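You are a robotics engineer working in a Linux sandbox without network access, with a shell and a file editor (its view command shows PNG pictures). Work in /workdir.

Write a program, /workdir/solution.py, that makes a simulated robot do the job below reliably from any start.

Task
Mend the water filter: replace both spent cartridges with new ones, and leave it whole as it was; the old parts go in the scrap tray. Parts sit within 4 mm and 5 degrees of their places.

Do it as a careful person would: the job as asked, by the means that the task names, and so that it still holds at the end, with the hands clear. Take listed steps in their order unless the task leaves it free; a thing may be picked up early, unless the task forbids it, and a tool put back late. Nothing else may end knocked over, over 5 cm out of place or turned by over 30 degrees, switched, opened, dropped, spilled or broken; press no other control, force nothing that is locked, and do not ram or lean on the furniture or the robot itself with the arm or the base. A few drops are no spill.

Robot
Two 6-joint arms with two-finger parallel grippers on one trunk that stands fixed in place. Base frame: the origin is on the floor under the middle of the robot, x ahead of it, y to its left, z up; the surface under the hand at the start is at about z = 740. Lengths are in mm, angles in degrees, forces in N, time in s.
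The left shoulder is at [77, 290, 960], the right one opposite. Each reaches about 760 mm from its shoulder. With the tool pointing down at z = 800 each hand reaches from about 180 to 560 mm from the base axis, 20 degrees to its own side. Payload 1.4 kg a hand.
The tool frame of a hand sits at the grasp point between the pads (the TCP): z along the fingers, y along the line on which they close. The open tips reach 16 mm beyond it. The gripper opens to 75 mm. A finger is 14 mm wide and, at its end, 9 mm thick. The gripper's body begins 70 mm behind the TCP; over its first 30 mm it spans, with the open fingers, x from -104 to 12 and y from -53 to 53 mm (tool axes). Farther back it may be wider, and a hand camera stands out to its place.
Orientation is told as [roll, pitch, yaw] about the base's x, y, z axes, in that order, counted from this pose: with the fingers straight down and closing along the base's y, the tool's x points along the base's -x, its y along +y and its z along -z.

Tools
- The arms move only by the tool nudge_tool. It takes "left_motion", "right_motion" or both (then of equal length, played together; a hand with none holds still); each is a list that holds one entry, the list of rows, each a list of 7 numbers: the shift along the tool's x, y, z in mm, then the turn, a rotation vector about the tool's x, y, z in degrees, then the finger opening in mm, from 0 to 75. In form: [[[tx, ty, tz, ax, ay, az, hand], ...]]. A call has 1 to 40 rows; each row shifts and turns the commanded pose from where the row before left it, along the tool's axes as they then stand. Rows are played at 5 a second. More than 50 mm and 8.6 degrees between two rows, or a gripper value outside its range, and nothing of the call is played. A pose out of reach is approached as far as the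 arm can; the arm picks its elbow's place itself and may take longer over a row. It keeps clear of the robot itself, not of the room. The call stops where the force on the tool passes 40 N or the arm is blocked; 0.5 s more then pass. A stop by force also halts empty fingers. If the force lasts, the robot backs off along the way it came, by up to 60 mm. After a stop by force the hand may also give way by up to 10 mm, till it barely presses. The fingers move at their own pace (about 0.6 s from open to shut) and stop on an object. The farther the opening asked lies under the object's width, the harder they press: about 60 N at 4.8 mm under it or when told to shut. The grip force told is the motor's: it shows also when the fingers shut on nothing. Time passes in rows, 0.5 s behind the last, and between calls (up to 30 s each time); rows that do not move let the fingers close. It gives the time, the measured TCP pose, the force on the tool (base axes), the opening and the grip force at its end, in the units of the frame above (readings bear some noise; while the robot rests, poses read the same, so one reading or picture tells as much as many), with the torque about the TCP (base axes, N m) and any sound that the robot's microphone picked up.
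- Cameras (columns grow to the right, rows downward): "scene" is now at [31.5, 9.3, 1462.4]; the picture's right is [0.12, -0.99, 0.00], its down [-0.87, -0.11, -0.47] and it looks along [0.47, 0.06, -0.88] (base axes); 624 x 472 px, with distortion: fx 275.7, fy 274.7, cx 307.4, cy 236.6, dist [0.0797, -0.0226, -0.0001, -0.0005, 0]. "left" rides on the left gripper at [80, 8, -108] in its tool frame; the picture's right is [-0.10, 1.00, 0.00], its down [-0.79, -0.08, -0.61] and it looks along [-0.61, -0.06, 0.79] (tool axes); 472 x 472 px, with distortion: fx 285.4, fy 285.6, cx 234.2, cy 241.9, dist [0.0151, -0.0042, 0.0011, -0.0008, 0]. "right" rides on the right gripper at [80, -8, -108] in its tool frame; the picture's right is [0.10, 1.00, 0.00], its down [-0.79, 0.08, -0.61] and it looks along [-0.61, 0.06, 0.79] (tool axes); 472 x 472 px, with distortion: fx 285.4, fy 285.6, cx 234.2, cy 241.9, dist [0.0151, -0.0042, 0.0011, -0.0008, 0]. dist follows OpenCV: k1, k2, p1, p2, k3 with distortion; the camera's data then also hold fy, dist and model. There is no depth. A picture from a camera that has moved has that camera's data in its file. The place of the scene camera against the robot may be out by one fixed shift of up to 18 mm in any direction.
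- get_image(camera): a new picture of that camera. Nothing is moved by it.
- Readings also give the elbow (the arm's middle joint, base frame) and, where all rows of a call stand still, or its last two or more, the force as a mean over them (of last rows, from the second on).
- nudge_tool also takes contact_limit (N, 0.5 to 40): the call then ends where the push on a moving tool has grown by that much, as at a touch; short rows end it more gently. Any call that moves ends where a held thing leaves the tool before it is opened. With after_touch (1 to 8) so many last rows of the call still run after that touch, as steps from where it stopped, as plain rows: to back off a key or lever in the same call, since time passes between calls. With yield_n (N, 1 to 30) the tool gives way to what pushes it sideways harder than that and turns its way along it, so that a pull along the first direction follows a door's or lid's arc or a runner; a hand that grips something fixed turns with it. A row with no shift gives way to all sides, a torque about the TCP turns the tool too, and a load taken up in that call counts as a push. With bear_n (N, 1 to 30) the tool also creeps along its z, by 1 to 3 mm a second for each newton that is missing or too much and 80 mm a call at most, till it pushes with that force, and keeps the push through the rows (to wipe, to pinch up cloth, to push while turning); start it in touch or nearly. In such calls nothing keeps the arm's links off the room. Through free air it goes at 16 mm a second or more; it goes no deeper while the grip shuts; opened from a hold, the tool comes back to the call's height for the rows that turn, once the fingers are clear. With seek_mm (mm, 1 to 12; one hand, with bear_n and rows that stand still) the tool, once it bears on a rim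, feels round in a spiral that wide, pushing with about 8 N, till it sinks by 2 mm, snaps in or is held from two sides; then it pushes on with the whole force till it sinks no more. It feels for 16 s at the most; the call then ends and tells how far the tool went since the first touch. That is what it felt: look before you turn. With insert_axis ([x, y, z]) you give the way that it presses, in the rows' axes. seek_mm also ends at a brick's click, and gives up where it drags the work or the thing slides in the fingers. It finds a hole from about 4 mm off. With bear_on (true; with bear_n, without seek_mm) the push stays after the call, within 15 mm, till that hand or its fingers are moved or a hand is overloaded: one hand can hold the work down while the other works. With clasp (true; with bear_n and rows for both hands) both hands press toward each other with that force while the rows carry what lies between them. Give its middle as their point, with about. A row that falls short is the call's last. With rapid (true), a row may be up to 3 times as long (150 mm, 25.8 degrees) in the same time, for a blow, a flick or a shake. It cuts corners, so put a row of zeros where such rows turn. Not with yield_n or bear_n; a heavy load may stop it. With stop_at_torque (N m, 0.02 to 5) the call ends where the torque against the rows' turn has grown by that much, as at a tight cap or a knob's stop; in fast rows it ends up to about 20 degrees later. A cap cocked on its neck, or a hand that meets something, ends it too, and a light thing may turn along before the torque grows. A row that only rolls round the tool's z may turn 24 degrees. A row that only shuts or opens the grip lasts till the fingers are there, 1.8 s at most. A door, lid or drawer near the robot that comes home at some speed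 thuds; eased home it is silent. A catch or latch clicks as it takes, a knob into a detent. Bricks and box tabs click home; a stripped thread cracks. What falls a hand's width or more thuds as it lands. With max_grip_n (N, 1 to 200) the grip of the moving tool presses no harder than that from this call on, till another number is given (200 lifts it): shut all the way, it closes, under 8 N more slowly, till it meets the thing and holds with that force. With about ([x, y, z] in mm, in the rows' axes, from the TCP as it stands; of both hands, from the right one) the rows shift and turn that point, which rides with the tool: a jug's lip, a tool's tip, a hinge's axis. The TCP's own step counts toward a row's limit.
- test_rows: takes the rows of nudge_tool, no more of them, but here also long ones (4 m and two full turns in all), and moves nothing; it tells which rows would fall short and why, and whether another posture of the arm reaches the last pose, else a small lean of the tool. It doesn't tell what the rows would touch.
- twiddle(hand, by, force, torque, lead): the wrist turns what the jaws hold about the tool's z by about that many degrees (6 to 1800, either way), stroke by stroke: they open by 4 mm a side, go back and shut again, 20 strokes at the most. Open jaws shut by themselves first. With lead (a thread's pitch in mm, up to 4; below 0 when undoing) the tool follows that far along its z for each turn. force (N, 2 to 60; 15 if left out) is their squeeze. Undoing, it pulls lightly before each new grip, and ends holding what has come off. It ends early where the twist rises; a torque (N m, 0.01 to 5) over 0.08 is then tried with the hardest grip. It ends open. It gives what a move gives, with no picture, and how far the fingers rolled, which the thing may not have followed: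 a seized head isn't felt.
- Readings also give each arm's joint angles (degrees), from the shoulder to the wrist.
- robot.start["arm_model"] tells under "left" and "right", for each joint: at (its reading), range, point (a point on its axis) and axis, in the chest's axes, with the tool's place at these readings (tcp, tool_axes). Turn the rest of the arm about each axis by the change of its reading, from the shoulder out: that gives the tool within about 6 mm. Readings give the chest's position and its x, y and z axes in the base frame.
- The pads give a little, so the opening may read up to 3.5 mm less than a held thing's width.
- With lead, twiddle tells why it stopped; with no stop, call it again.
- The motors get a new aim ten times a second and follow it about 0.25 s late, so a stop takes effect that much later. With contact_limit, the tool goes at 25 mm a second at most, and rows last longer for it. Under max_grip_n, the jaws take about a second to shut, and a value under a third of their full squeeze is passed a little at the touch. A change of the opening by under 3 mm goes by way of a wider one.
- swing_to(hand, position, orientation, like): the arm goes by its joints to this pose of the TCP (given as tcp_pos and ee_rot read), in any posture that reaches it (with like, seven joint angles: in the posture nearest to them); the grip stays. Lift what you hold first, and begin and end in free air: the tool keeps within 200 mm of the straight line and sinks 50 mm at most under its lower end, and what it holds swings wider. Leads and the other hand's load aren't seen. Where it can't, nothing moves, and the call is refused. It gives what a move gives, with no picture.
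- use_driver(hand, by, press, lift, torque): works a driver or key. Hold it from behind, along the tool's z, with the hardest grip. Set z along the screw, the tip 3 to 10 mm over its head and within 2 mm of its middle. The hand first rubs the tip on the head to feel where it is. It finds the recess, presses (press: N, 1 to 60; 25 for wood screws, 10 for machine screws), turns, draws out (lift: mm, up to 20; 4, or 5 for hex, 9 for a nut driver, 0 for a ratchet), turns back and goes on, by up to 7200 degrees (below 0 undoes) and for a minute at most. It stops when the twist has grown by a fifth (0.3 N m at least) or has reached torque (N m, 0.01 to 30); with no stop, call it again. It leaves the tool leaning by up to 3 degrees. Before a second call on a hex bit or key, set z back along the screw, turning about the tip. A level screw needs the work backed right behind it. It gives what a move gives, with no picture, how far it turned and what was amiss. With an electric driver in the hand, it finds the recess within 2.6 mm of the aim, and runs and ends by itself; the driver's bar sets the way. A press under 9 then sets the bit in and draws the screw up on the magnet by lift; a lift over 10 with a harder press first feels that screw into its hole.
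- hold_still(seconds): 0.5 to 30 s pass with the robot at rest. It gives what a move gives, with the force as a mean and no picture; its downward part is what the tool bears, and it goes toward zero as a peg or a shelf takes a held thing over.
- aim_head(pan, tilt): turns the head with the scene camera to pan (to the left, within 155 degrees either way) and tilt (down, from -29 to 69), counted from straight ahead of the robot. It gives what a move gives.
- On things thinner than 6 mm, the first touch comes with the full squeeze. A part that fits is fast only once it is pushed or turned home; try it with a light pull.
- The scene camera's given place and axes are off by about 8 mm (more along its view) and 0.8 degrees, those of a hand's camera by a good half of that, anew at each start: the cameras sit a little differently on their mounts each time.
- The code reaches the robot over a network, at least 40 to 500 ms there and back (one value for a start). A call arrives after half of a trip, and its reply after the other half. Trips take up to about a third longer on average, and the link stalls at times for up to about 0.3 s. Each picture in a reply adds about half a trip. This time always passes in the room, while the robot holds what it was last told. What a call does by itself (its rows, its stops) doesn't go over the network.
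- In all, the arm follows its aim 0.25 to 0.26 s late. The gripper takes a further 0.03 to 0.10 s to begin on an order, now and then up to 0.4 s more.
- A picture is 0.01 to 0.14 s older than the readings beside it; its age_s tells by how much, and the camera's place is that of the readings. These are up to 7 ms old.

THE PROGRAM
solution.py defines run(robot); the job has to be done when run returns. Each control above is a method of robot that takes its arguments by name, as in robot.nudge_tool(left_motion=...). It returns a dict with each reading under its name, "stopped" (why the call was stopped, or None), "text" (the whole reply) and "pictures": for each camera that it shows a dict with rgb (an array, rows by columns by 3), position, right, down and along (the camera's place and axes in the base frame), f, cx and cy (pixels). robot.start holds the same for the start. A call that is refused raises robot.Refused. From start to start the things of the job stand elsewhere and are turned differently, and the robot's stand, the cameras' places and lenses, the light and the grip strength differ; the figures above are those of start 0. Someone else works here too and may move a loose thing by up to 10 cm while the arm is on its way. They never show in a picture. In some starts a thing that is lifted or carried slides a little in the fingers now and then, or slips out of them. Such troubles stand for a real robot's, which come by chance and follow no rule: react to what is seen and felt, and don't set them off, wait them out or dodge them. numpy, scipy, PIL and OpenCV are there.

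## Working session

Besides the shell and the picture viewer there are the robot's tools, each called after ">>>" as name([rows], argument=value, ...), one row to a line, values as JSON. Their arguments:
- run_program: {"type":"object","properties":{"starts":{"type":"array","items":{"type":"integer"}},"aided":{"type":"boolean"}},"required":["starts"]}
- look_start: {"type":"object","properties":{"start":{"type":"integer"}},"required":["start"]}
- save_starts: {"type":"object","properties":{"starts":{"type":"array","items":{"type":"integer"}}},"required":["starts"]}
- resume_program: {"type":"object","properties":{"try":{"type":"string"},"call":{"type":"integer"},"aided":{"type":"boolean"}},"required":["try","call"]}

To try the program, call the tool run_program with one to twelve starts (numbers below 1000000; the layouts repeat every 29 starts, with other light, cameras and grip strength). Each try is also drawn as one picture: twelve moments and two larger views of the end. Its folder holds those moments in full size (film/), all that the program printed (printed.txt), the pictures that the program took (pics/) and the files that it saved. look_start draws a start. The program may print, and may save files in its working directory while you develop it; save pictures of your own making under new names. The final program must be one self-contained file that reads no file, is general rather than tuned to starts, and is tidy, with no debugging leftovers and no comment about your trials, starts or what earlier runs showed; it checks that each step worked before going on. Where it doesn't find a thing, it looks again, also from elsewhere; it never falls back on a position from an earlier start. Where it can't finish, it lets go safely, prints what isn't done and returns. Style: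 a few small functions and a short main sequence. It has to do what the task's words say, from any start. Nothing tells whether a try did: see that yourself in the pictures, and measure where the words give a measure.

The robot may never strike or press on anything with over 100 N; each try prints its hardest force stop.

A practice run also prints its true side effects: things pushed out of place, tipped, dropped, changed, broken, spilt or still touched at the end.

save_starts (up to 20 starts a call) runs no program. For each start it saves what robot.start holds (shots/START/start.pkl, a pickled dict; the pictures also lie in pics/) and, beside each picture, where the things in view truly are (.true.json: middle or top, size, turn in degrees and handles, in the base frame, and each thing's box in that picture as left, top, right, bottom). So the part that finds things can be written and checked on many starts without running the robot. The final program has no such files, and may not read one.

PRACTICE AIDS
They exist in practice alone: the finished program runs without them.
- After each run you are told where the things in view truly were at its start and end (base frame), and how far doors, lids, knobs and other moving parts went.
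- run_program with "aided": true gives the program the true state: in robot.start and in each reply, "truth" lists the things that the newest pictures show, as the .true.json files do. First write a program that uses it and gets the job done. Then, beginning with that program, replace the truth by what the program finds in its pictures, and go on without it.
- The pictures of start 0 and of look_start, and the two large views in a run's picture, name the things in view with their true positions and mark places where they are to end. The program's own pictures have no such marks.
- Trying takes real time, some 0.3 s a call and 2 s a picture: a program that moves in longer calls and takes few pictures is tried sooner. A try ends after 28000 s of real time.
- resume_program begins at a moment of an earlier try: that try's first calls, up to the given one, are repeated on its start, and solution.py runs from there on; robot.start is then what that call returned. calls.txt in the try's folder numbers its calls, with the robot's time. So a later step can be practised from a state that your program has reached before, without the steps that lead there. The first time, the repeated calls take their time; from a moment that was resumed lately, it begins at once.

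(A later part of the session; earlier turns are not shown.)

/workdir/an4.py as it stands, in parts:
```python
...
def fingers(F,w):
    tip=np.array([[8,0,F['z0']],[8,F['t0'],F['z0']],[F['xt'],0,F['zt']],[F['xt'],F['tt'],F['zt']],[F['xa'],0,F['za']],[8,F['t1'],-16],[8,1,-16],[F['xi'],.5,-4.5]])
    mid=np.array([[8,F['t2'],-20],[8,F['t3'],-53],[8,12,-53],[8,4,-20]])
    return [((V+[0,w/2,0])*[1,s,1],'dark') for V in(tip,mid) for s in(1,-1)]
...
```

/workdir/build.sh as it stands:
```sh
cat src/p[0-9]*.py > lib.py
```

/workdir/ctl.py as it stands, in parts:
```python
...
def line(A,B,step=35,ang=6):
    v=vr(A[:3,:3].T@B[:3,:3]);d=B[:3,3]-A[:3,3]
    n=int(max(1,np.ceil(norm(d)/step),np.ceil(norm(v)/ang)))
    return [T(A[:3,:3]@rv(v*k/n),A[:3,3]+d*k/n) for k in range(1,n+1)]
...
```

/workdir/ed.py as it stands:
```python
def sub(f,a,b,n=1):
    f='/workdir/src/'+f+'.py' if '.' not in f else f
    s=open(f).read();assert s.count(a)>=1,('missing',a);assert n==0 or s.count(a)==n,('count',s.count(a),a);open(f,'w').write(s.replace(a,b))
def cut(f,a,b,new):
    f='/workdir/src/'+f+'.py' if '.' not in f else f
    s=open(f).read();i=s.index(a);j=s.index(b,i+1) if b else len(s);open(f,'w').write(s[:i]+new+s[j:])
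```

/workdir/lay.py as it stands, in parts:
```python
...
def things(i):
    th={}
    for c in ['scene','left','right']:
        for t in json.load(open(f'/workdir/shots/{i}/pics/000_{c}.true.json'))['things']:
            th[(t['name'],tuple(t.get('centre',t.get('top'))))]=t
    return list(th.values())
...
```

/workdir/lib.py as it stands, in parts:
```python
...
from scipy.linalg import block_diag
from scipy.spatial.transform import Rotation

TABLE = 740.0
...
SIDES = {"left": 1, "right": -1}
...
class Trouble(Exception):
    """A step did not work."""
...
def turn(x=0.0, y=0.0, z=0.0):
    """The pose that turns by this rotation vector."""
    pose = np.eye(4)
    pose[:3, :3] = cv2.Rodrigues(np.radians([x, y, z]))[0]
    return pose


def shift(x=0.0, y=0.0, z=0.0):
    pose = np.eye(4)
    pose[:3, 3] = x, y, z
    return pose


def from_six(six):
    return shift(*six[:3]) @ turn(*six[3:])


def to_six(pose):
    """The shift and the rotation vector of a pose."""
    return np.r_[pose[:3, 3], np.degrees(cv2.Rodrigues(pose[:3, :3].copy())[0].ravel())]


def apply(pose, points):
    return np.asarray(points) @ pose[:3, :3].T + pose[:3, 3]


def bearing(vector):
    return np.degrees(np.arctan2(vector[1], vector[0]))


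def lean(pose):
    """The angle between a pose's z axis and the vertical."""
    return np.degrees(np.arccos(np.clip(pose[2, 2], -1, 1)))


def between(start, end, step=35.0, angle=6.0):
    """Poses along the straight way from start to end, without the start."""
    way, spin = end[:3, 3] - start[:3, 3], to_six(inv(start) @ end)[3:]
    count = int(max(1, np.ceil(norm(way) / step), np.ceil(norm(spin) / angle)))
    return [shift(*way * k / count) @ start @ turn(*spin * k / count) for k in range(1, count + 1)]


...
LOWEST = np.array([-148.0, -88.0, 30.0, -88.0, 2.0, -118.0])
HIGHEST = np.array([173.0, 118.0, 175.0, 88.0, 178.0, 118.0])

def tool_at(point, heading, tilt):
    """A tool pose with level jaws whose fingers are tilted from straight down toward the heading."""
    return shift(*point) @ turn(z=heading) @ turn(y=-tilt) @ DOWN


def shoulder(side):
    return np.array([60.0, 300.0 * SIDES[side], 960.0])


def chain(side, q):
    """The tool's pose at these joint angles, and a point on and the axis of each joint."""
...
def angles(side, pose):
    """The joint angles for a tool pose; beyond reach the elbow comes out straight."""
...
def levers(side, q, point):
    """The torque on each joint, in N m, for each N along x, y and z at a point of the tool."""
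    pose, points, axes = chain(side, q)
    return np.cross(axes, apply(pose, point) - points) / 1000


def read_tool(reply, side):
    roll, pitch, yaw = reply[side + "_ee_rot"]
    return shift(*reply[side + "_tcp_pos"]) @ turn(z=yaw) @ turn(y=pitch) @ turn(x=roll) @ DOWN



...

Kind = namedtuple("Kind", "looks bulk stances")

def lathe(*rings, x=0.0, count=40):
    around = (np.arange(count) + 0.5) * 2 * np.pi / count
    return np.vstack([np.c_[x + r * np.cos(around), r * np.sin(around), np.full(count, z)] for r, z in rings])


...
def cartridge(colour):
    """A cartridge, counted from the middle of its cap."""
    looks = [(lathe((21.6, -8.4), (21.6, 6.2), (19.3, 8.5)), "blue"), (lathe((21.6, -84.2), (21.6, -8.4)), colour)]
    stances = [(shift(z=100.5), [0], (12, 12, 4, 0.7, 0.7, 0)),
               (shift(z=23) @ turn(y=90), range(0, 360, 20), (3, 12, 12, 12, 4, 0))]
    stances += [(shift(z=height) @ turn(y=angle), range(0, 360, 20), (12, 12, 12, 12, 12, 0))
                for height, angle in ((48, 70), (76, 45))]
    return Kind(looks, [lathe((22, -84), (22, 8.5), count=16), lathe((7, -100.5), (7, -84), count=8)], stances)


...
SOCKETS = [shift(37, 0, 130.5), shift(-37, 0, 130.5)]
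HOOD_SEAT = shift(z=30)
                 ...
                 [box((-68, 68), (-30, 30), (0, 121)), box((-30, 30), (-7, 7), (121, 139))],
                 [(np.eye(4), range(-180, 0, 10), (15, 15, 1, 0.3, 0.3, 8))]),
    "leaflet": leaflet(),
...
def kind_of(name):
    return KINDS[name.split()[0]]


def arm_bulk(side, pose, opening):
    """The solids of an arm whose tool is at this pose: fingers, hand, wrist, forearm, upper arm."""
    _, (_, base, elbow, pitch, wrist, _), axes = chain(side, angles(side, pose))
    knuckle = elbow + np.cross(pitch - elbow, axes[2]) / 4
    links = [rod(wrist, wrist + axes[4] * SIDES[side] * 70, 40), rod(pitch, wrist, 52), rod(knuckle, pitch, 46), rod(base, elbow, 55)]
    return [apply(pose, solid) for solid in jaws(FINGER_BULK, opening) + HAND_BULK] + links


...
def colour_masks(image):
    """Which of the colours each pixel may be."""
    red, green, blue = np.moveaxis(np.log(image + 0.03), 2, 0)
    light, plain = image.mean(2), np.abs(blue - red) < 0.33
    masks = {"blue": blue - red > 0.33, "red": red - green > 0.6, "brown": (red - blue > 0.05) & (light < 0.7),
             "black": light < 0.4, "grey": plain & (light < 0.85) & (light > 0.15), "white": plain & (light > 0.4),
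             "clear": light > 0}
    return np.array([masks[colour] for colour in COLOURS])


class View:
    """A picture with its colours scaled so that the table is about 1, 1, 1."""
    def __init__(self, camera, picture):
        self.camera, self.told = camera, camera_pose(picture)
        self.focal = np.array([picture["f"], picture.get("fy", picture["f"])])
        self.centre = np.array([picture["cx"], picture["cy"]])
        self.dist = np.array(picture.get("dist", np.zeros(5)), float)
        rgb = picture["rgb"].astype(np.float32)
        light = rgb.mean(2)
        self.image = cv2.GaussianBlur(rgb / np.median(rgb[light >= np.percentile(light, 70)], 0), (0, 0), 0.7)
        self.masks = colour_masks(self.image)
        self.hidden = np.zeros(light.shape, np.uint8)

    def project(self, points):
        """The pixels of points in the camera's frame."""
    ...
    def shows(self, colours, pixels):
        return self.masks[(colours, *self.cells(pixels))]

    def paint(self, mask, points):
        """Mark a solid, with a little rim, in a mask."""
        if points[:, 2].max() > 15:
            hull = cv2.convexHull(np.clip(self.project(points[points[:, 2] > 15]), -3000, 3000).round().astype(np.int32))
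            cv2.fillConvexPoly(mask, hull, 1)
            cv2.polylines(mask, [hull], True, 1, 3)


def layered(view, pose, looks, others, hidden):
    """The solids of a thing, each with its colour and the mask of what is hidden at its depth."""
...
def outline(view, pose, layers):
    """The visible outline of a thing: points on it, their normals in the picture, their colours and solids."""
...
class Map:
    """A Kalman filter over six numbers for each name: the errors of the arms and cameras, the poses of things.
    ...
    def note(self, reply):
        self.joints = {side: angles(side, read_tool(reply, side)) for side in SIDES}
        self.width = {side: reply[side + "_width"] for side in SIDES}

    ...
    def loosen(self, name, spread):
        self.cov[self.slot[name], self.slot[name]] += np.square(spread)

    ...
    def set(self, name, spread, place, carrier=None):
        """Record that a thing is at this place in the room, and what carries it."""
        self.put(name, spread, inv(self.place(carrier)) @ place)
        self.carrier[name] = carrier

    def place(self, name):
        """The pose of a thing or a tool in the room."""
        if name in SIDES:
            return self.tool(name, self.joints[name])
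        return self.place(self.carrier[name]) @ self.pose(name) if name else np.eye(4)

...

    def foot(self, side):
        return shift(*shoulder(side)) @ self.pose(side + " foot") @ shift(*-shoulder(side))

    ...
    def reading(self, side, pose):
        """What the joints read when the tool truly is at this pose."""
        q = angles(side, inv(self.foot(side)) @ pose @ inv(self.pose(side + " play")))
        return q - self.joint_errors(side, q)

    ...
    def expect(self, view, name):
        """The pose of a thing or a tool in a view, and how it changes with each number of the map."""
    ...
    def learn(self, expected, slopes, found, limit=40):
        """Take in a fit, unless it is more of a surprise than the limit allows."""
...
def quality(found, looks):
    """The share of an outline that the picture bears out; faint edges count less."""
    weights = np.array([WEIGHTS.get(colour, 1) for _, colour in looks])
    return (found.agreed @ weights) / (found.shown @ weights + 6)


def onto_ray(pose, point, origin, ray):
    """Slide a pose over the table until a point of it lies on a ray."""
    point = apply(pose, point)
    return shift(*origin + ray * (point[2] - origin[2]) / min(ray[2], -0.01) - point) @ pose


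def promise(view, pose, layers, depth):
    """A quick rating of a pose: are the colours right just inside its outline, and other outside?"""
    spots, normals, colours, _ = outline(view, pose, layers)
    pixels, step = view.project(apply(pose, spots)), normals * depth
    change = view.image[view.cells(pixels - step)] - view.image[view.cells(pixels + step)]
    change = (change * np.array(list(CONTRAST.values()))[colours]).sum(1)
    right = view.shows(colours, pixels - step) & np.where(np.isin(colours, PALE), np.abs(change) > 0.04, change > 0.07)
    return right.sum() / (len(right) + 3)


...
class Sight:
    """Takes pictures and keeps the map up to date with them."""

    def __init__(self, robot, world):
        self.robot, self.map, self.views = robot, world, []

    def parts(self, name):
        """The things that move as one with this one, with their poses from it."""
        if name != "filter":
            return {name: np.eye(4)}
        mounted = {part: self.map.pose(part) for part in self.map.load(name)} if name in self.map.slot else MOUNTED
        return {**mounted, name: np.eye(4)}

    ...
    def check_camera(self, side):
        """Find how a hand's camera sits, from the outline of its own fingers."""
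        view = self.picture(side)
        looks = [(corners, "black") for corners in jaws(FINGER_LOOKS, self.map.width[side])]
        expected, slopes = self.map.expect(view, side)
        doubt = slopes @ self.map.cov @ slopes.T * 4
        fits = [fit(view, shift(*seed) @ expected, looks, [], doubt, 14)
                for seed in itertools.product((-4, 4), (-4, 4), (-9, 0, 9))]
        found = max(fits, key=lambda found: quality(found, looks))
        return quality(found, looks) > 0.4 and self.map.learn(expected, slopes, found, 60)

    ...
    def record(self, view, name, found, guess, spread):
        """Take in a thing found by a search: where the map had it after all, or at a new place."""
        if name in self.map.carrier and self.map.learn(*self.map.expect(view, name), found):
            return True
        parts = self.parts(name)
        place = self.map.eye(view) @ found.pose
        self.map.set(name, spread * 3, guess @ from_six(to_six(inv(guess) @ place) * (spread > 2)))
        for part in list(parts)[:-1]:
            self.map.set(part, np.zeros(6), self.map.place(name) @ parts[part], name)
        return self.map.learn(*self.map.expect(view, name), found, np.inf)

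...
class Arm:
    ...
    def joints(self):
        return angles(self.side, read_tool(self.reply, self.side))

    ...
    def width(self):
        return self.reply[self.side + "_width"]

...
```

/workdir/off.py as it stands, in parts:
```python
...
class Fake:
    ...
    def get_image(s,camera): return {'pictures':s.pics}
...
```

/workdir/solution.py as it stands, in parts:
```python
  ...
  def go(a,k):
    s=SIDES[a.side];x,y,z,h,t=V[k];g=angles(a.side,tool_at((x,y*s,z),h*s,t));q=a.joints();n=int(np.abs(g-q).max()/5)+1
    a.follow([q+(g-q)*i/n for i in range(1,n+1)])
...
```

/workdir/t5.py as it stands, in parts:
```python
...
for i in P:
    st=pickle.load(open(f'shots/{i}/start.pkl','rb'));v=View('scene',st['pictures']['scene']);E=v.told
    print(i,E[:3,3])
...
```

```bash
cd /workdir && python - <<'E'
from ed import *
sub('p1','HIGHEST = np.array([173.0, 118.0, 175.0,','HIGHEST = np.array([173.0, 118.0, 150.0,')
sub('p3','"grey": plain & (light < 0.85) & (light > 0.15)','"grey": plain & (blue - red > 0.02) & (light < 0.85)')
E
cat > src/p5.py <<'E'

# ------------------------------------------------------------------- sight

SPENT, FRESH = ["spent 1", "spent 2"], ["fresh 1", "fresh 2"]
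THINGS = ["tray", "filter", "leaflet", "holder", "hood"] + FRESH + SPENT
MOUNTED = dict(zip(SPENT + ["hood"], SOCKETS + [HOOD_SEAT]))
WEIGHTS = {"white": 0.5, "grey": 0.5, "clear": 0.2}
GRID = box(range(200, 700, 10), range(-850, 600, 10), [TABLE])


def quality(found, looks):
    """The share of an outline that the picture bears out; faint edges count less."""
    weights = np.array([WEIGHTS.get(colour, 1) for _, colour in looks])
    return (found.agreed @ weights) / (found.shown @ weights + 6)


def onto_ray(pose, point, origin, ray):
    """Slide a pose over the table until a point of it lies on a ray."""
    point = apply(pose, point)
    return shift(*origin + ray * (point[2] - origin[2]) / min(ray[2], -0.01) - point) @ pose


def promise(view, pose, layers, depth):
    """A quick rating of a pose: are the colours right just inside its outline, and other outside?"""
    spots, normals, colours, _ = outline(view, pose, layers)
    pixels, step = view.project(apply(pose, spots)), normals * depth
    change = view.image[view.cells(pixels - step)] - view.image[view.cells(pixels + step)]
    change = (change * np.array(list(CONTRAST.values()))[colours]).sum(1)
    right = view.shows(colours, pixels - step) & np.where(np.isin(colours, PALE), np.abs(change) > 0.04, change > 0.07)
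    return right.sum() / (len(right) + 3)


def telling(view, pose, looks, others, hidden):
    """The layers of a thing that have the colour by which it is sought."""
    layers = layered(view, pose, looks, others, hidden)
    return [layer for layer in layers if layer[1] == layers[0][1]]


def in_view(view, pose, looks, others):
    """Is most of the outline of a thing's telling solids unhidden?"""
    shown = outline(view, pose, telling(view, pose, looks, others, view.hidden))[0]
    return len(shown) > 0.6 * len(outline(view, pose, telling(view, pose, looks, [], view.hidden * 0))[0])


class Sight:
    """Takes pictures and keeps the map up to date with them."""

    def __init__(self, robot, world):
        self.robot, self.map = robot, world
        self.bare = np.zeros(len(GRID), bool)

    def parts(self, name):
        """The things that move as one with this one, with their poses from it."""
        if name != "filter":
            return {name: np.eye(4)}
        mounted = {part: self.map.pose(part) for part in self.map.load(name)} if name in self.map.slot else MOUNTED
        return {**mounted, name: np.eye(4)}

    def looks(self, name):
        looks = [(apply(pose, corners), colour) for part, pose in self.parts(name).items()
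                 for corners, colour in kind_of(part).looks]
        return sorted(looks, key=lambda solid: solid[1] != kind_of(name).looks[0][1])

    def others(self, view, name, shade=None):
        """The solids of all other things in the camera's frame; with a shade, only those of that colour."""
        eye = inv(self.map.eye(view))
        places = {other: eye @ self.map.place(other) for other in self.map.carrier if other not in self.parts(name)}
        return [apply(places[other], corners) for other in places for corners, colour in kind_of(other).looks
                if colour == shade or not shade and colour != "clear"]

    def picture(self, camera):
        view = View(camera, self.robot.get_image(camera=camera)["pictures"][camera])
        for side in SIDES:
            self.map.put(side + " play", (0.5, 0.5, 0.5, 0.15, 0.15, 0.15))
        return view

    def check_camera(self, side):
        """Find how a hand's camera sits, from the outline of its own fingers."""
        view = self.picture(side)
        looks = [(corners, "black") for corners in jaws(FINGER_LOOKS, self.map.width[side])]
        expected, slopes = self.map.expect(view, side)
        doubt = slopes @ self.map.cov @ slopes.T * 4
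        fits = [fit(view, shift(*seed) @ expected, looks, [], doubt, 14)
                for seed in itertools.product((-4, 4), (-4, 4), (-9, 0, 9))]
        found = max(fits, key=lambda found: quality(found, looks))
        self.log(view, side, "fingers", found, looks)
        return quality(found, looks) > 0.4 and self.map.learn(expected, slopes, found, 60)

    def look(self, camera, wanted=()):
        """Take a picture, follow the things in it and seek the wanted ones among the rest; gives the things seen."""
        view = self.picture(camera)
        eye = inv(self.map.eye(view))
        for side in SIDES:
            solids = arm_bulk(side, self.map.place(side), self.map.width[side])
            for solid in solids[:5] if side == camera else solids:
                view.paint(view.hidden, apply(eye, solid))
        known = [name for name in THINGS if self.map.carrier.get(name, "filter") != "filter"]
        seen = [name for name in known if self.follow(view, name)]
        for name in THINGS:
            if name not in seen and not self.map.carrier.get(name) and (name in wanted or self.missed(view, name)):
                seen += [name] if self.search(view, name) else []
        cells = view.cells(view.project(apply(inv(self.map.eye(view)), GRID)))
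        self.bare |= view.masks[COLOURS.index("white")][cells] & (view.image[cells].mean(1) > 0.8) & (view.hidden[cells] == 0)
        self.done(view, seen)
        return [part for name in seen for part in self.parts(name)]

    def missed(self, view, name):
        """Should a thing have shown in this view?"""
        return name in self.map.carrier and in_view(
            view, inv(self.map.eye(view)) @ self.map.place(name), self.looks(name), self.others(view, name))

    def follow(self, view, name):
        """Fit a thing where the map has it; one in a hand may have slid."""
        looks, others, held = self.looks(name), self.others(view, name), self.map.carrier[name]
        if held:
            self.map.loosen(name, np.full(6, 1.5 if held == view.camera else 0.5))
        expected, slopes = self.map.expect(view, name)
        doubt = slopes @ self.map.cov @ slopes.T * 4 + np.diag(kind_of(name).stances[0][2]) ** 2 / 50
        reach = min(3 + np.sqrt(np.trace(doubt[:3, :3])) * view.focal[0] / norm(expected[:3, 3]) / 2, 16)
        found = fit(view, expected, looks, others, doubt, reach)
        if held == view.camera and quality(found, looks) < 0.7:
            tool = inv(self.map.eye(view)) @ self.map.place(held)
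            slides = [tool @ from_six((x, 0, z, 0, angle, 0)) @ self.map.pose(name)
                      for x, z, angle in itertools.product((-7, 0, 7), (-4, 4, 12), (-12, 0, 12))]
            found = max([found] + [fit(view, slide, looks, others, doubt * 2, 12) for slide in slides],
                        key=lambda found: quality(found, looks))
        self.log(view, name, "follow", found, looks)
        if quality(found, looks) < 0.62 or not (held or reach < 7 or in_view(view, found.pose, looks, others)):
            return False
        if self.map.learn(expected, slopes, found):
            return True
        self.map.set(name, np.full(6, 10) if held else kind_of(name).stances[0][2], self.map.place(name), held)
        return self.map.learn(*self.map.expect(view, name), found)

    def patches(self, view, name):
        """Rays to the patches of a thing's telling colour that nothing else accounts for, and their scale."""
        (corners, colour), eye = self.looks(name)[0], self.map.eye(view)
        scale = np.ptp(corners, axis=0)[:2].mean() * view.focal[0] / (eye[2, 3] - TABLE - 60) / 4
        taken = view.hidden.copy()
        for points in self.others(view, name, colour):
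            view.paint(taken, points)
        blurred = cv2.GaussianBlur(np.float32(view.masks[COLOURS.index(colour)] & (taken == 0)), (0, 0), scale)
        peaks = (blurred == cv2.dilate(blurred, np.ones((9, 9)))) & (blurred > 0.08) & (blurred < 0.97)
        peaks = sorted(np.argwhere(peaks), key=lambda peak: -blurred[tuple(peak)])
        return [eye[:3, :3] @ view.ray(peak[::-1]) for peak in peaks[:14]], scale

    def plausible(self, name, place):
        """A thing is on the table, and not far from where the map has it."""
        near = name not in self.map.carrier or norm(place[:2, 3] - self.map.place(name)[:2, 3]) < 190
        return near and 150 < place[0, 3] < 850 and abs(place[1, 3]) < 850

    def search(self, view, name):
        """Seek a thing in a view, resting in any of its stances."""
        looks, others, eye = self.looks(name), self.others(view, name), self.map.eye(view)
        rays, scale = self.patches(view, name)
        middles = [corners.mean(0) for corners, colour in looks if colour == looks[0][1]][:2]
        fits = []
        for rank, (stance, turns, spread) in enumerate(kind_of(name).stances):
            guesses = [onto_ray(shift(z=TABLE) @ turn(z=angle) @ stance, middle, eye[:3, 3], ray)
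                       for ray, middle, angle in itertools.product(rays, middles, turns)]
            guesses = [inv(eye) @ guess for guess in guesses if self.plausible(name, guess)]
            guesses.sort(key=lambda guess: promise(view, guess, layered(view, guess, looks, [], view.hidden), 1 + scale / 3))
            for guess in guesses[-8:]:
                found = fit(view, guess, looks, others, np.diag(np.square(spread) + 0.7), max(4, scale))
                fits.append((quality(found, looks) - 0.03 * rank, found, eye @ guess, np.array(spread)))
        for score, found, guess, spread in sorted(fits, key=lambda item: -item[0]):
            self.log(view, name, "search", found, looks)
            if (score > 0.62 and in_view(view, found.pose, looks, others) and self.has_room(name, eye @ found.pose)
                    and promise(view, found.pose, telling(view, found.pose, looks, others, view.hidden), 2) > 0.6):
                return self.record(view, name, found, guess, spread)
        return False

    def has_room(self, name, place):
        rest = [other for other in self.map.carrier if other not in self.parts(name)]
        return not rest or gap([apply(place, solid) for solid in kind_of(name).bulk], self.map.bulk(rest)) > -15

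    def record(self, view, name, found, guess, spread):
        """Take in a thing found by a search: where the map had it after all, or at a new place."""
        if name in self.map.carrier and self.map.learn(*self.map.expect(view, name), found):
            return True
        parts, step = self.parts(name), to_six(inv(guess) @ self.map.eye(view) @ found.pose)
        self.map.set(name, spread * np.where(spread > 5, 4, 1), guess @ from_six(step * (spread > 5)))
        for part in list(parts)[:-1]:
            self.map.set(part, np.zeros(6), self.map.place(name) @ parts[part], name)
        return self.map.learn(*self.map.expect(view, name), found, np.inf)

    def log(self, view, name, how, found, looks):
        pass

    def done(self, view, seen):
        pass

E
cat > src/p6.py <<'E'

# ---------------------------------------------------------------- planning

FURNITURE = [box((-500, 1200), (-1500, 1500), (0, TABLE)), box((-70, 168), (-445, 445), (0, 890))]
UNSEEN = {"filter": box((150, 900), (-900, 900), (0, 920)), "leaflet": box((590, 900), (-900, 900), (0, 1500))}
OTHER = {"left": "right", "right": "left"}


class Room:
    """What an arm has to keep clear of. Its tool poses are rated by the strain on the joints and the room left."""

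    def __init__(self, world, side, without=None, other=None):
        self.map, self.side = world, side
        solids = FURNITURE + [UNSEEN[name] for name in UNSEEN if name not in world.carrier]
        solids += world.bulk([name for name in world.carrier if name != without and world.carrier[name] != side])
        normals = np.vstack([ConvexHull(solid).equations[:, :3] for solid in solids if len(solid) <= 8])
        self.directions = np.vstack([DIRECTIONS, np.unique(-normals.round(3), axis=0)])
        other = world.place(OTHER[side]) if other is None else other
        solids += arm_bulk(OTHER[side], other, world.width[OTHER[side]])
        self.bottoms = -extents(solids, -self.directions)

    def gap(self, pose, opening, load=()):
        """The room around the arm at this tool pose, and around the solids that it holds."""
        solids = arm_bulk(self.side, pose, opening)[:-1] + [apply(pose, solid) for solid in load]
        return (self.bottoms[None] - extents(solids, self.directions)[:, None]).max(2).min()

    def strain(self, pose):
        q = self.map.reading(self.side, pose)
        slack = np.minimum(q - LOWEST, HIGHEST - q)
        return np.inf if slack.min() < 1 else np.sum(6 / (slack + 4)) + np.sum(((q[4:] - (90, 0)) / (70, 140)) ** 2)

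    def best(self, ways, opening):
        """The cheapest of several (cost, tool poses, tag), as (cost, tag); the cost is infinite if none will do."""
        rated = [(cost + self.strain(poses[0]), poses, tag) for cost, poses, tag in ways]
        best = np.inf, None
        for cost, poses, tag in sorted(rated, key=lambda way: way[0]):
            room = 20.0
            cost += max(self.strain(pose) for pose in poses) - self.strain(poses[0]) if cost < best[0] else 0
            for pose in poses:
                if cost + crowding(room) < best[0]:
                    room = min(room, self.gap(pose, opening))
            if cost + crowding(room) < best[0]:
                best = cost + crowding(room), tag
        return best

    def route(self, goal, opening, load):
        """Joint readings that lead from where the arm is to a tool pose, with room to spare."""
        ends = [self.map.joints[self.side], self.map.reading(self.side, goal)]
        poses = [self.map.tool(self.side, q) for q in ends]
        tight = [(pose[:3, 3], self.gap(pose, opening, load) - 2) for pose in poses]

        def free(start, end):
            for q in joint_steps(start, end, 2.0)[::-1]:
                pose = self.map.tool(self.side, q)
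                need = min([30] + [room + 0.25 * max(norm(pose[:3, 3] - point) - 15, 0) for point, room in tight])
                if self.gap(pose, opening, load) < need:
                    return False
            return True

        branches = [[ends[0]]], [[ends[1]]]
        for via in itertools.chain(ends[:1], self.detours(*ends)):
            paths = [next((path + [via] for path in paths if free(path[-1], via)), None) for paths in branches]
            if all(paths):
                stops = paths[0] + paths[1][-2::-1]
                return [q for start, end in zip(stops, stops[1:]) for q in joint_steps(start, end, 4.5)] or ends[1:]
            for path, known in zip(paths, branches):
                known += [path] if path else []
        raise Trouble(f"the {self.side} arm finds no free way")

    def detours(self, start, end):
        """Postures beside the straight way, ever farther off it."""
        chance = np.random.default_rng(0)
        for size in np.linspace(50, 260, 90):
            pose = self.map.tool(self.side, start + (end - start) * np.clip(chance.uniform(-0.3, 1.3), 0, 1))
            pose = shift(*chance.uniform((-0.6, -0.6, 0.1), (0.25, 0.6, 1)) * size) @ pose
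            if self.strain(pose) < np.inf:
                yield self.map.reading(self.side, pose)


def crowding(room):
    return np.inf if room < 2 else 12 / room - 0.6


def joint_steps(start, end, step):
    """Postures from start to end, without the start; the wrist may turn faster than the arm."""
    count = int(np.ceil(np.max(np.abs(end - start) / (1, 1, 1, 1.5, 1.5, 1.8)) / step))
    return [start + (end - start) * k / count for k in range(1, count + 1)]

E
cat > src/p7.py <<'E'

# -------------------------------------------------------------------- arms

FRICTION = np.array([0.25, 1.0, 0.8, 0.8, 0.55, 0.55])
FINE = np.array([0.08, 0.1, 0.12, 0.2, 0.2, 0.3])
STIFFNESS = np.radians([80, 80, 80, 10, 10, 10])


class Arm:
    """Moves a tool to true poses. Each joint's command leads its aim by what friction and load hold back."""

    def __init__(self, robot, world, side):
        self.robot, self.map, self.side = robot, world, side
        self.command, self.opening, self.heard = read_tool(robot.start, side), 75.0, ""
        self.lead = np.array([-FRICTION, FRICTION])

    def pose(self):
        return self.map.place(self.side)

    def held(self):
        return next(iter(self.map.load(self.side)), None)

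    def send(self, aims):
        """Command these joint angles one after the other."""
        rows = []
        for q in aims:
            for pose in between(self.command, chain(self.side, q)[0], 48, 8.4):
                rows.append([*to_six(inv(self.command) @ pose).tolist(), self.opening])
                self.command = pose
        for k in range(0, len(rows), 40):
            reply = self.robot.nudge_tool(**{self.side + "_motion": [rows[k:k + 40]]})
            self.map.note(reply)
            self.heard += reply.get("heard", "")
            if reply["stopped"] or "out of reach" in reply["text"]:
                self.command = read_tool(reply, self.side)
                raise Trouble(f"the {self.side} arm was stopped")

    def bearing_up(self, q, force):
        """The command that has the tool bear this many N upward at these joint angles."""
        return q + levers(self.side, q, (0, 0, 0))[:, 2] * force / STIFFNESS

    def follow(self, goals, fine=1.0):
        """Pass through these joint readings and come to rest at the last; gives which way each joint went."""
        q, ways, aims = self.map.joints[self.side], np.zeros(6), []
        weight = kind_of(self.held()).weight if self.held() else 0
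        for goal in goals:
            going = np.abs(goal - q) > FINE * fine
            ways, q = np.where(going, np.sign(goal - q), ways), np.where(going, goal, q)
            rest = self.bearing_up(goal, weight) + self.lead.mean(0)
            aims.append(rest + ways * np.ptp(self.lead, axis=0) / 2)
        self.send(aims + aims[-1:] * 2 + [rest])
        return ways

    def move(self, pose, step=20.0):
        """Go to a pose in a straight line."""
        self.follow([self.map.reading(self.side, point) for point in between(self.pose(), pose, step)])

    def settle(self, pose, within=1.5, point=(0, 0, 0)):
        """Correct until a point of the tool is that near to where the pose has it."""
        goal = self.map.reading(self.side, pose)
        for _ in range(7):
            miss = (apply(self.pose(), point) - apply(pose, point)) * (1, 1, 0.5)
            if max(norm(miss), norm(to_six(inv(pose) @ self.pose())[3:])) < within:
                return
            ways = self.follow([goal], within)
            short = np.clip(goal - self.map.joints[self.side], -0.6, 0.6)
            self.lead += short * np.where(ways == [[-1], [1]], 0.6, 0.3) * np.abs(ways)
            self.lead = np.clip(self.lead, FRICTION * [[-3.5], [-1.5]], FRICTION * [[1.5], [3.5]])

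    def travel(self, pose):
        """Go to a pose around whatever is in the way."""
        load = [apply(self.map.pose(name), solid) for name in self.map.load(self.side) for solid in kind_of(name).bulk]
        self.follow(Room(self.map, self.side).route(pose, self.map.width[self.side], load))

    def rest(self):
        sign = SIDES[self.side]
        pose = tool_at((250, 420 * sign, 1040), 30 * sign, 10)
        if norm(self.pose()[:3, 3] - pose[:3, 3]) > 40:
            self.travel(pose)

    def push(self, force):
        """Press down with this many N."""
        self.send([self.bearing_up(self.map.joints[self.side], -force)] * 4)

    def jaws(self, opening):
        self.opening = float(opening)
        self.send([angles(self.side, self.command)] * 4)

E
python - <<'E'
from ed import *
sub('p1','from scipy.spatial.transform','from scipy.spatial import ConvexHull\nfrom scipy.spatial.transform')
sub('p2','Kind = namedtuple("Kind", "looks bulk stances")','Kind = namedtuple("Kind", "looks bulk stances weight", defaults=[0])')
sub('p2','count=8)], stances)','count=8)], stances, 1.0)')
sub('p2','(15, 15, 1, 0.3, 0.3, 8))]),','(15, 15, 1, 0.3, 0.3, 8))], 2.0),')
sub('p2','def arm_bulk(','''def extents(solids, directions):
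    """How far each solid reaches in each direction."""
    starts = np.cumsum([0] + [len(solid) for solid in solids[:-1]])
    return np.maximum.reduceat(np.float32(np.vstack(solids) @ directions.T), starts)


def gap(solids, others):
    """A lower bound on the distance between two sets of solids; below zero where they overlap."""
    return (-extents(others, -DIRECTIONS)[None] - extents(solids, DIRECTIONS)[:, None]).max(2).min()


def arm_bulk(''')
sub('p4','    def foot(self','''    def bulk(self, names):
        return [apply(self.place(name), solid) for name in names for solid in kind_of(name).bulk]

    def foot(self''')
sub('p3','''        self.hidden = np.zeros(light.shape, np.uint8)
''','''        self.hidden = np.pad(np.zeros_like(light, np.uint8)[3:-3, 3:-3], 3, constant_values=1)
''')
E
python - <<'E'
import pickle,sys
sys.path.insert(0,'/workdir')
L=pickle.load(open('/workdir/runs/010_start9/log.pkl','rb'))
for i,(n,k,r) in enumerate(L):
    if r.get('heard'):
        for j in range(i-5,i+2):
            n,k,r=L[j]
            if n=='nudge_tool':
                h='left' if 'left_motion' in k else 'right';print(j,h,r[h+'_tcp_pos'],r[h+'_wrist_force'],r[h+'_width'],r.get('heard'),{a:b for a,b in k.items() if 'motion' not in a})
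        print()
E
```

```text
52 right [449.1, -53.1, 858.7] [-1.1, -0.7, -2.5] 61.8 None {}
53 right [452.2, -50.6, 862.2] [0.0, 0.0, -1.6] 61.8 None {}
54 right [452.4, -50.1, 862.4] [-2.5, -1.0, -2.6] 61.8 None {}
55 right [452.5, -50.6, 862.5] [-0.6, 1.0, -0.3] 42.9 None {'max_grip_n': 200}
57 right [449.8, -53.8, 893.5] [1.3, 0.9, -4.4] 42.9 pop {}

69 right [445.7, 23.7, 858.9] [-4.5, -7.0, 0.2] 61.9 None {}
70 right [447.7, 23.1, 860.9] [-1.4, -1.8, -1.5] 61.9 None {}
71 right [448.9, 24.0, 863.1] [-1.3, -2.5, -2.1] 61.9 None {}
72 right [449.0, 23.8, 863.3] [1.5, 1.5, -0.4] 42.8 None {'max_grip_n': 200}
74 right [445.9, 19.9, 895.3] [-0.1, -1.5, -4.0] 42.8 pop {}

128 left [451.5, -45.2, 866.6] [-0.5, -1.1, 3.9] 42.8 None {}
130 left [450.7, -45.6, 866.1] [-3.4, 1.4, 3.6] 42.8 None {}
131 left [450.5, -45.3, 862.6] [-3.6, 2.7, 6.3] 42.8 None {}
132 left [450.6, -45.3, 860.9] [-3.9, 2.6, 9.8] 42.8 None {}
133 left [450.3, -44.8, 856.5] [-2.0, -0.1, 13.6] 42.8 snap {}

165 left [452.1, 23.4, 864.2] [-0.2, 0.4, 3.4] 42.9 None {}
166 left [451.9, 24.0, 861.1] [-1.5, -0.5, 5.5] 42.9 None {}
168 left [452.6, 25.6, 859.8] [-4.6, 2.6, 5.9] 42.9 None {}
169 left [452.1, 26.2, 858.0] [-2.8, 2.2, 9.5] 42.9 None {}
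170 left [451.0, 26.2, 854.1] [-2.3, 0.8, 11.8] 42.9 snap {}
```

```bash
cd /workdir && python - <<'E'
from ed import *
import re
s=open('src/p5.py').read()
s=re.sub(r'\n *self\.(log|done)\(.*\)','',s);s=s[:s.index('    def log(')];open('src/p5.py','w').write(s)
sub('p5','''        self.bare = np.zeros(len(GRID), bool)
''','''        self.bare, self.doubted = np.zeros(len(GRID), bool), set()
''')
cut('p5','        for name in THINGS:\n            if name not in seen','        cells =','''        for name in THINGS:
            if name not in seen and not self.map.carrier.get(name):
                if self.missed(view, name):
                    self.doubted.add(name)
                if (name in wanted or name in self.doubted) and self.search(view, name):
                    seen.append(name)
        self.doubted -= set(seen)
''')
cut('p7','    def send(','    def bearing_up','''    def send(self, aims):
        """Command these joint angles one after the other."""
        poses = [self.command]
        for q in aims:
            poses += between(poses[-1], chain(self.side, q)[0], 48, 8.4)
        for k in range(0, len(poses) - 1, 40):
            part = poses[k:k + 41]
            rows = [[*to_six(inv(start) @ end).tolist(), self.opening] for start, end in zip(part, part[1:])]
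            reply = self.robot.nudge_tool(**{self.side + "_motion": [rows]})
            self.map.note(reply)
            self.command, self.heard = part[-1], self.heard + reply.get("heard", "")
            if reply["stopped"] or "out of reach" in reply["text"]:
                self.command = read_tool(reply, self.side)
                raise Trouble(f"the {self.side} arm was stopped")

''')
cut('p7','    def travel(','    def push','''    def load(self):
        return [apply(self.map.pose(name), solid) for name in self.map.load(self.side) for solid in kind_of(name).bulk]

    def travel(self, pose):
        """Go to a pose around whatever is in the way."""
        self.follow(Room(self.map, self.side).route(pose, self.map.width[self.side], self.load()))

    def rest(self):
        if norm(self.pose()[:3, 3] - REST[self.side][:3, 3]) > 40:
            self.travel(REST[self.side])

    def back_off(self):
        """Get out from between things: upward with a load, else backward."""
        room, pose = Room(self.map, self.side), self.pose()
        ways = [] if self.held() else [pose @ shift(z=-back) for back in (30, 60, 90)]
        ways = [pose] + [way for way in ways + [shift(z=up) @ pose for up in range(20, 170, 20)] if room.strain(way) < np.inf]
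        way = max(ways, key=lambda way: min(room.gap(way, self.map.width[self.side], self.load()), 15))
        if way is not pose:
            self.move(way)

''')
sub('p7','STIFFNESS = np.radians([80, 80, 80, 10, 10, 10])\n','STIFFNESS = np.radians([80, 80, 80, 10, 10, 10])\nREST = {side: tool_at((250, 420 * sign, 1040), 30 * sign, 10) for side, sign in SIDES.items()}\n')
E
cat > src/p8.py <<'E'

# ---------------------------------------------------------------- handling
# A grip is a tool pose counted from the thing. A goal is a pose of the thing counted from
# its support; the thing comes down onto it from the height rise.

Grip = namedtuple("Grip", "cost pose width")
Goal = namedtuple("Goal", "cost support pose rise")
SPINS = [turn(z=angle) for angle in range(0, 360, 15)]
STANDING = shift(z=100.5)


def grips(name):
    """The ways to hold a thing, and the turns about its axis that leave it the same."""
    if name == "hood":
        return [Grip(cost + abs(tilt - 25) / 30, tool_at((0, 0, 135), heading, tilt) @ shift(z=-7), width)
                for heading, width, cost in ((90, 59, 0), (-90, 59, 0), (0, 13, 0.5), (180, 13, 0.5))
                for tilt in (10, 20, 30, 40, 50, 60)], SPINS[:1]
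    high = [Grip(abs(tilt - 35) / 30, tool_at((0, 0, -9), 0, tilt) @ shift(x=2), 43) for tilt in (15, 25, 35, 45, 55, 70)]
    low = [Grip(1.5, tool_at((0, 0, -50), 0, sign * tilt) @ shift(2, 0, -4), 43)
           for tilt in (50, 65, 80, 95, 110, 125) for sign in (1, -1)]
    return high + low, SPINS


def opening_for(width):
    return min(width + 19, 75)


def delivery(room, grip, width, goals):
    """The cost of the best goal for a thing held with this grip, and that goal."""
    poses = [room.map.place(goal.support) @ goal.pose @ grip for goal in goals]
    return room.best([(goal.cost, [pose, shift(z=goal.rise) @ pose, pose @ shift(z=-70)], goal)
                      for goal, pose in zip(goals, poses)], opening_for(width) - 6)


class Job:
    """Finds things, picks them up and puts them down."""

    def __init__(self, robot):
        self.robot, self.map = robot, Map(robot.start)
        self.sight = Sight(robot, self.map)
        self.arms = {side: Arm(robot, self.map, side) for side in SIDES}
        self.chance, self.whim, self.width = np.random.default_rng(1), 0.0, 0

    def room(self, side, without=None):
        return Room(self.map, side, without, REST[OTHER[side]])

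    def face(self, side, point, aside=0):
        """Aim a hand's camera at a point; gives whether the arm could."""
        heading = bearing(point - shoulder(side)) + aside
        poses = [(abs(tilt - 25) / 30 + back / 100 + abs(swing) / 20, tool_at(point, heading + swing, tilt) @ shift(z=-back))
                 for tilt in (0, 12, 25, 40, 55) for back in (170, 220, 280, 340) for swing in (-20, 0, 20)]
        room = self.room(side)
        pose = room.best([(cost, [pose, shift(z=-30) @ pose], pose) for cost, pose in poses], 75)[1]
        if pose is not None:
            self.arms[OTHER[side]].rest()
            self.arms[side].travel(pose)
        return pose is not None

    def nearest_free(self, point):
        return min(SIDES, key=lambda side: (bool(self.map.load(side)), norm(point - shoulder(side))))

    def outlooks(self, names):
        """Bring a camera to one viewpoint after the other, and name it."""
        points = [self.map.place(name)[:3, 3] for name in names if name in self.map.carrier]
        for point in points:
            if self.face(self.nearest_free(point), point):
                yield self.nearest_free(point)
        for arm in self.arms.values():
            arm.rest()
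        yield "scene"
        points += [np.array([x, y, TABLE + 40]) for y in (220, 20, -200, -450) for x in (360, 560)]
        for aside, point in itertools.product((0, 35, -35), points):
            if self.face(self.nearest_free(point), point, aside):
                yield self.nearest_free(point)

    def find(self, *names):
        """Look around until the map is sure of these things."""
        def missing():
            return [name for name in names if name not in self.map.carrier or name in self.sight.doubted]

        outlooks = self.outlooks(missing())
        while missing():
            camera = next(outlooks, None)
            if not camera:
                raise Trouble("not found: " + ", ".join(missing()))
            self.sight.look(camera, missing())

    def home_in(self, arm, aim, stages, name):
        """Go through the poses aim(stage), looking after each one that a thing is where it was taken to be."""
        watched = self.map.carrier[name] if self.map.carrier.get(name) == "filter" else name
        for stage in stages:
            pose = aim(stage)
            arm.move(pose)
            arm.settle(pose, max(1.2, stage / 20))
            seen = self.sight.look(arm.side, [watched])
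            if watched and watched not in seen and stage == stages[0]:
                self.sight.doubted.add(watched)
            miss = to_six(inv(pose) @ aim(stage))
            if watched in self.sight.doubted or norm(miss[:3]) > 10 + stage / 8 or norm(miss[3:]) > 10:
                raise Trouble(f"{watched} is not where it was")

    def grasp(self, arm, name, grip, spin):
        """Close a hand on a thing."""
        def aim(back):
            return self.map.place(name) @ spin @ grip.pose @ shift(z=-back)

        arm.jaws(opening_for(grip.width))
        arm.travel(aim(80))
        self.home_in(arm, aim, (80, 35), name)
        arm.move(aim(0), 10)
        arm.settle(aim(0), 1.2)
        arm.jaws(0)
        if abs(self.map.width[arm.side] - grip.width) > 4:
            arm.jaws(opening_for(grip.width))
            self.sight.doubted.add(name)
            raise Trouble(f"the hand did not get hold of {name}")
        self.map.set(name, np.full(6, 1.5), arm.pose() @ inv(grip.pose), arm.side)
        self.width = grip.width

    def pick(self, name, goals):
        """Take a thing with the hand and grip that suit both where it is and where it is to go."""
        self.find(name)
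        place, options = self.map.place(name), []
        rise = 135 if name == "hood" and self.map.carrier[name] else 55
        holds, spins = grips(name)
        for side in SIDES:
            room = self.room(side, name)
            for grip in holds:
                poses = [place @ spin @ grip.pose for spin in spins]
                cost, spin = room.best([(self.chance.random() * self.whim, [pose, pose @ shift(z=-40), pose @ shift(z=-80), shift(z=rise) @ pose], spin)
                                        for pose, spin in zip(poses, spins)], opening_for(grip.width))
                if cost < np.inf:
                    passing = np.inf if name == "hood" else 6 if apply(grip.pose, (0, 0, 0))[2] < -30 else 12
                    cost += grip.cost + self.chance.random() * self.whim
                    options.append((cost + min(delivery(room, grip.pose, grip.width, goals)[0], passing), side, grip, spin))
        cost, side, grip, spin = min(options, key=lambda option: option[0], default=(np.inf, None, None, None))
        if cost == np.inf:
            raise Trouble(f"no hand can take {name}")
        arm = self.arms[side]
        self.arms[OTHER[side]].rest()
        self.grasp(arm, name, grip, spin)
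        self.lift(arm, rise)

    def lift(self, arm, rise):
        """Lift what a hand has just taken straight up; a cartridge in its socket needs a pull."""
        start = arm.pose()
        for height in (25, rise):
            arm.move(shift(z=height) @ start, 8)
        if arm.pose()[2, 3] - start[2, 3] < rise - 20:
            raise Trouble(f"{arm.held()} does not come up")

    def hand_over(self, name, goals):
        """Pass a cartridge to the other hand, in the air over the table."""
        giver = self.arms[self.map.carrier[name]]
        taker = self.arms[OTHER[giver.side]]
        holds, spins = grips(name)
        room = self.room(taker.side)
        costs = [grip.cost + min(delivery(room, grip.pose, grip.width, goals)[0], 9) for grip in holds]
        middle = self.map.place("filter")[:3, 3]
        meetings = [tool_at((x, middle[1] + y, 1010), heading * SIDES[giver.side], tilt) @ turn(z=roll)
                    for x, y, heading, tilt, roll in itertools.product(
                        (330, 400), (0, 100), (-20, -50, -80), (20, 45, 70), range(-90, 91, 45))]
        room, options = self.room(giver.side), []
        for meeting in sorted(meetings, key=lambda pose: room.strain(pose) + self.chance.random())[:40]:
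            cost = room.best([(0, [meeting, meeting @ shift(z=-80)], None)], 75)[0]
            place = meeting @ self.map.pose(name)
            ways = [(cost + extra, [place @ spin @ grip.pose @ shift(z=-back) for back in (0, 40, 80)], (meeting, grip, spin))
                    for grip, extra in zip(holds, costs) if extra < min(costs) + 2 for spin in spins[::2]]
            options.append(Room(self.map, taker.side, name, meeting).best(ways, opening_for(43)))
        cost, plan = min(options, key=lambda option: option[0])
        if cost == np.inf:
            raise Trouble(f"{name} cannot be passed to the other hand")
        taker.rest()
        giver.travel(plan[0])
        self.sight.look(giver.side)
        self.grasp(taker, name, *plan[1:])
        giver.jaws(opening_for(43))
        giver.move(giver.pose() @ shift(z=-80))

    def bring(self, name, goals, stages):
        """Bring a thing down over the best of its goals, through these heights; gives the arm and its aim by height."""
        if self.map.carrier.get(name) not in SIDES:
            self.pick(name, goals)
        for passes_left in (2, 1, 0):
            arm = self.arms[self.map.carrier[name]]
            self.sight.look(arm.side)
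            goal = delivery(self.room(arm.side), inv(self.map.pose(name)), self.width, goals)[1]
            if goal:
                break
            if not passes_left or name == "hood":
                raise Trouble(f"{name} cannot be brought to its place")
            self.hand_over(name, goals)

        def aim(height):
            return shift(z=height) @ self.map.place(goal.support) @ goal.pose @ inv(self.map.pose(name))

        self.arms[OTHER[arm.side]].rest()
        arm.travel(aim(goal.rise))
        self.home_in(arm, aim, (goal.rise, *stages), goal.support)
        return arm, aim

    def release(self, arm):
        """Open a hand, draw it back and look at what it let go of."""
        name = arm.held()
        self.map.set(name, np.full(6, 2), self.map.place(name))
        arm.jaws(opening_for(self.width) - 6)
        arm.move(arm.pose() @ shift(z=-70))
        if name not in self.sight.look(arm.side, [name]):
            self.sight.doubted.add(name)
        self.find(name)

    def set_down(self, name, goals):
        arm, aim = self.bring(name, goals, [15])
        arm.move(aim(-4), 5)
        if arm.pose()[2, 3] - aim(0)[2, 3] > 6:
            raise Trouble(f"something is under {name}")
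        self.release(arm)

    def recover(self):
        """After a trouble: note what has slipped away and get the hands clear."""
        for arm in self.arms.values():
            if arm.held() and abs(self.map.width[arm.side] - self.width) > 4:
                del self.map.carrier[arm.held()]
            if not arm.held() and arm.opening == 0:
                arm.jaws(opening_for(self.width))
            arm.back_off()

E
cat > src/p9.py <<'E'

# ----------------------------------------------------------------- the job

def survey(job):
    """Find everything, and let each hand learn its errors by looking at the filter."""
    checked = {side: job.sight.check_camera(side) for side in SIDES}
    for arm in job.arms.values():
        arm.rest()
    job.sight.look("scene", ["tray", "filter", "leaflet", "holder"] + FRESH)
    job.find("filter")
    for side, aside in itertools.product(SIDES, (-25, 25)):
        if job.face(side, apply(job.map.place("filter"), (0, 0, 60)), aside):
            checked[side] = checked[side] or job.sight.check_camera(side)
            job.sight.look(side, ["filter", "leaflet", "holder", "tray"] + FRESH)
    job.arms["right"].rest()
    job.sight.look("right", ["tray"])
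    job.find("tray", "leaflet", *FRESH)


def free_spots(job, name):
    """Goals on the bare table, well away from everything else."""
    others = job.map.bulk([other for other in job.map.carrier if other != name])
    stances = [turn(z=angle) for angle in range(-150, -29, 30)] if name == "hood" else [STANDING @ spin for spin in SPINS[::2]]
    goals = []
    for point in GRID[np.all(GRID[:, :2] % 40 == 0, axis=1)]:
        if job.sight.bare[norm(GRID - point, axis=1) < 95].mean() > 0.95:
            room = gap([lathe((75, 0), (75, 140), count=12) + point], others)
            cost = 100 / max(room, 1) + norm(point - job.map.place("filter")[:3, 3]) / 400
            goals += [Goal(cost, None, shift(*point) @ stance, 55) for stance in stances if room > 20]
    return sorted(goals, key=lambda goal: goal.cost)[:120]


def tray_spots(job, name):
    """Goals in the tray: laid down with the low end touching the floor, or else stood up."""
    tray = job.map.place("tray")
    others = job.map.bulk([other for other in job.map.carrier if other != name])
    poses = [(0, turn(z=angle) @ shift(39 - back, y, 0), turn(y=65)) for angle, back, y in itertools.product(
        (90, -90), (0,), (-31, 0, 31))] + [(0.3, turn(z=angle) @ shift(40, y, 0), turn(y=65)) for angle in (0, 180) for y in (-40, 0, 40)]
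    poses += [(4, shift(x, y, 0), spin) for x in (-28, 28) for y in (-38, 0, 38) for spin in SPINS[::2]]
    goals = []
    for cost, spot, stance in poses:
        bulk = [apply(stance, solid) for solid in kind_of(name).bulk]
        pose = spot @ shift(z=4.5 - np.vstack(bulk)[:, 2].min()) @ stance
        room = gap([apply(tray @ pose, solid) for solid in kind_of(name).bulk], others)
        middle = 2 * (abs(apply(inv(spot @ shift(y=0)), (0, 0, 0))[1]) < 1)
        goals += [Goal(cost + middle + crowding(min(room, 20)), "tray", pose @ spin, 55) for spin in SPINS[::12] if room > 4]
    return goals


def offset(job, name, seat):
    """How far a part is from a seat on the filter: in mm and in degrees."""
    miss = inv(job.map.place("filter") @ seat) @ job.map.place(name)
    spun = abs((bearing(miss[:3, 0]) + 90) % 180 - 90) if name == "hood" else 0
    return norm(miss[:3, 3]), max(lean(miss), spun)


def mount(job, name, seats):
    """Note that a part now sits on the filter, if the pictures bear that out."""
    seat = min(seats, key=lambda seat: offset(job, name, seat))
    distance, angle = offset(job, name, seat)
    if distance > 4 or angle > 4:
        raise Trouble(f"{name} does not sit right")
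    job.map.set(name, np.zeros(6), job.map.place("filter") @ seat, "filter")


def take_off_hood(job):
    job.set_down("hood", free_spots(job, "hood"))


def scrap(job, name):
    def in_tray():
        x, y, z = apply(inv(job.map.place("tray")) @ job.map.place(name), (0, 0, -46))
        return not job.map.carrier[name] and abs(x) < 55 and abs(y) < 70 and z < 65

    job.find("tray", name)
    if not in_tray():
        job.set_down(name, tray_spots(job, name))
    if not in_tray():
        raise Trouble(f"{name} is not in the tray")


def install(job, name):
    """Press a new cartridge into an empty socket till it clicks."""
    job.find("filter")
    empty = [seat for seat in SOCKETS if all(offset(job, part, seat)[0] > 10 for part in job.map.load("filter"))]
    arm, aim = job.bring(name, [Goal(rank, "filter", seat @ spin, 55) for rank, seat in enumerate(empty) for spin in SPINS], [22])
    tip = apply(job.map.pose(name), (0, 0, -100))
    arm.move(aim(17))
    arm.settle(aim(17), 0.8, tip)
    arm.heard = ""
    arm.move(aim(2), 4)
    for force in (5, 9, 13, 17, 21, 25):
        if "snap" in arm.heard or force > 5 and arm.pose()[2, 3] - aim(0)[2, 3] > 10:
            break
        arm.push(force)
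    arm.push(0)
    if "snap" not in arm.heard:
        raise Trouble(f"{name} did not click")
    job.map.loosen("filter", (1.5, 1.5, 0, 0, 0, 1))
    job.release(arm)
    mount(job, name, empty)


def put_on_hood(job):
    job.find("filter")
    arm, aim = job.bring("hood", [Goal(0, "filter", HOOD_SEAT, 135)], [100, 50, 18])
    for x, y in ((0, 0), (-2.5, 0), (2.5, 0), (0, -2.5), (0, 2.5)):
        arm.move(shift(x, y, 0) @ aim(16))
        arm.settle(shift(x, y, 0) @ aim(16), 1)
        arm.move(shift(x, y, 0) @ aim(-6), 4)
        if arm.pose()[2, 3] - aim(0)[2, 3] < 5:
            job.release(arm)
            return mount(job, "hood", [HOOD_SEAT])
    raise Trouble("the hood does not go down")


def persist(job, step, *names, tries=5):
    """Do a step, and again after a trouble; gives whether it worked."""
    for count in range(tries):
        job.whim = 0.6 * count
        try:
            if count:
                job.recover()
            step(job, *names)
            return True
        except (Trouble, job.robot.Refused) as trouble:
            print(f"{step.__name__} {' '.join(names)}: {trouble}")
    return False


def let_go(job):
    """Set down whatever is still in a hand, and take the hands clear."""
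    job.recover()
    for arm in job.arms.values():
        if arm.held():
            job.set_down(arm.held(), free_spots(job, arm.held()))
    for arm in job.arms.values():
        arm.rest()


def run(robot):
    job = Job(robot)
    steps = [(survey,), (take_off_hood,)] + [(scrap, name) for name in SPENT] + [(install, name) for name in FRESH]
    steps += [(put_on_hood,)] + [(scrap, name) for name in SPENT]
    while steps and persist(job, *steps[0]):
        steps.pop(0)
    persist(job, let_go)
    for step, *names in steps:
        print("Not done:", step.__name__, *names)
E
sh build.sh; python -c "import lib"; wc -l lib.py
```

```text
1243 lib.py
```

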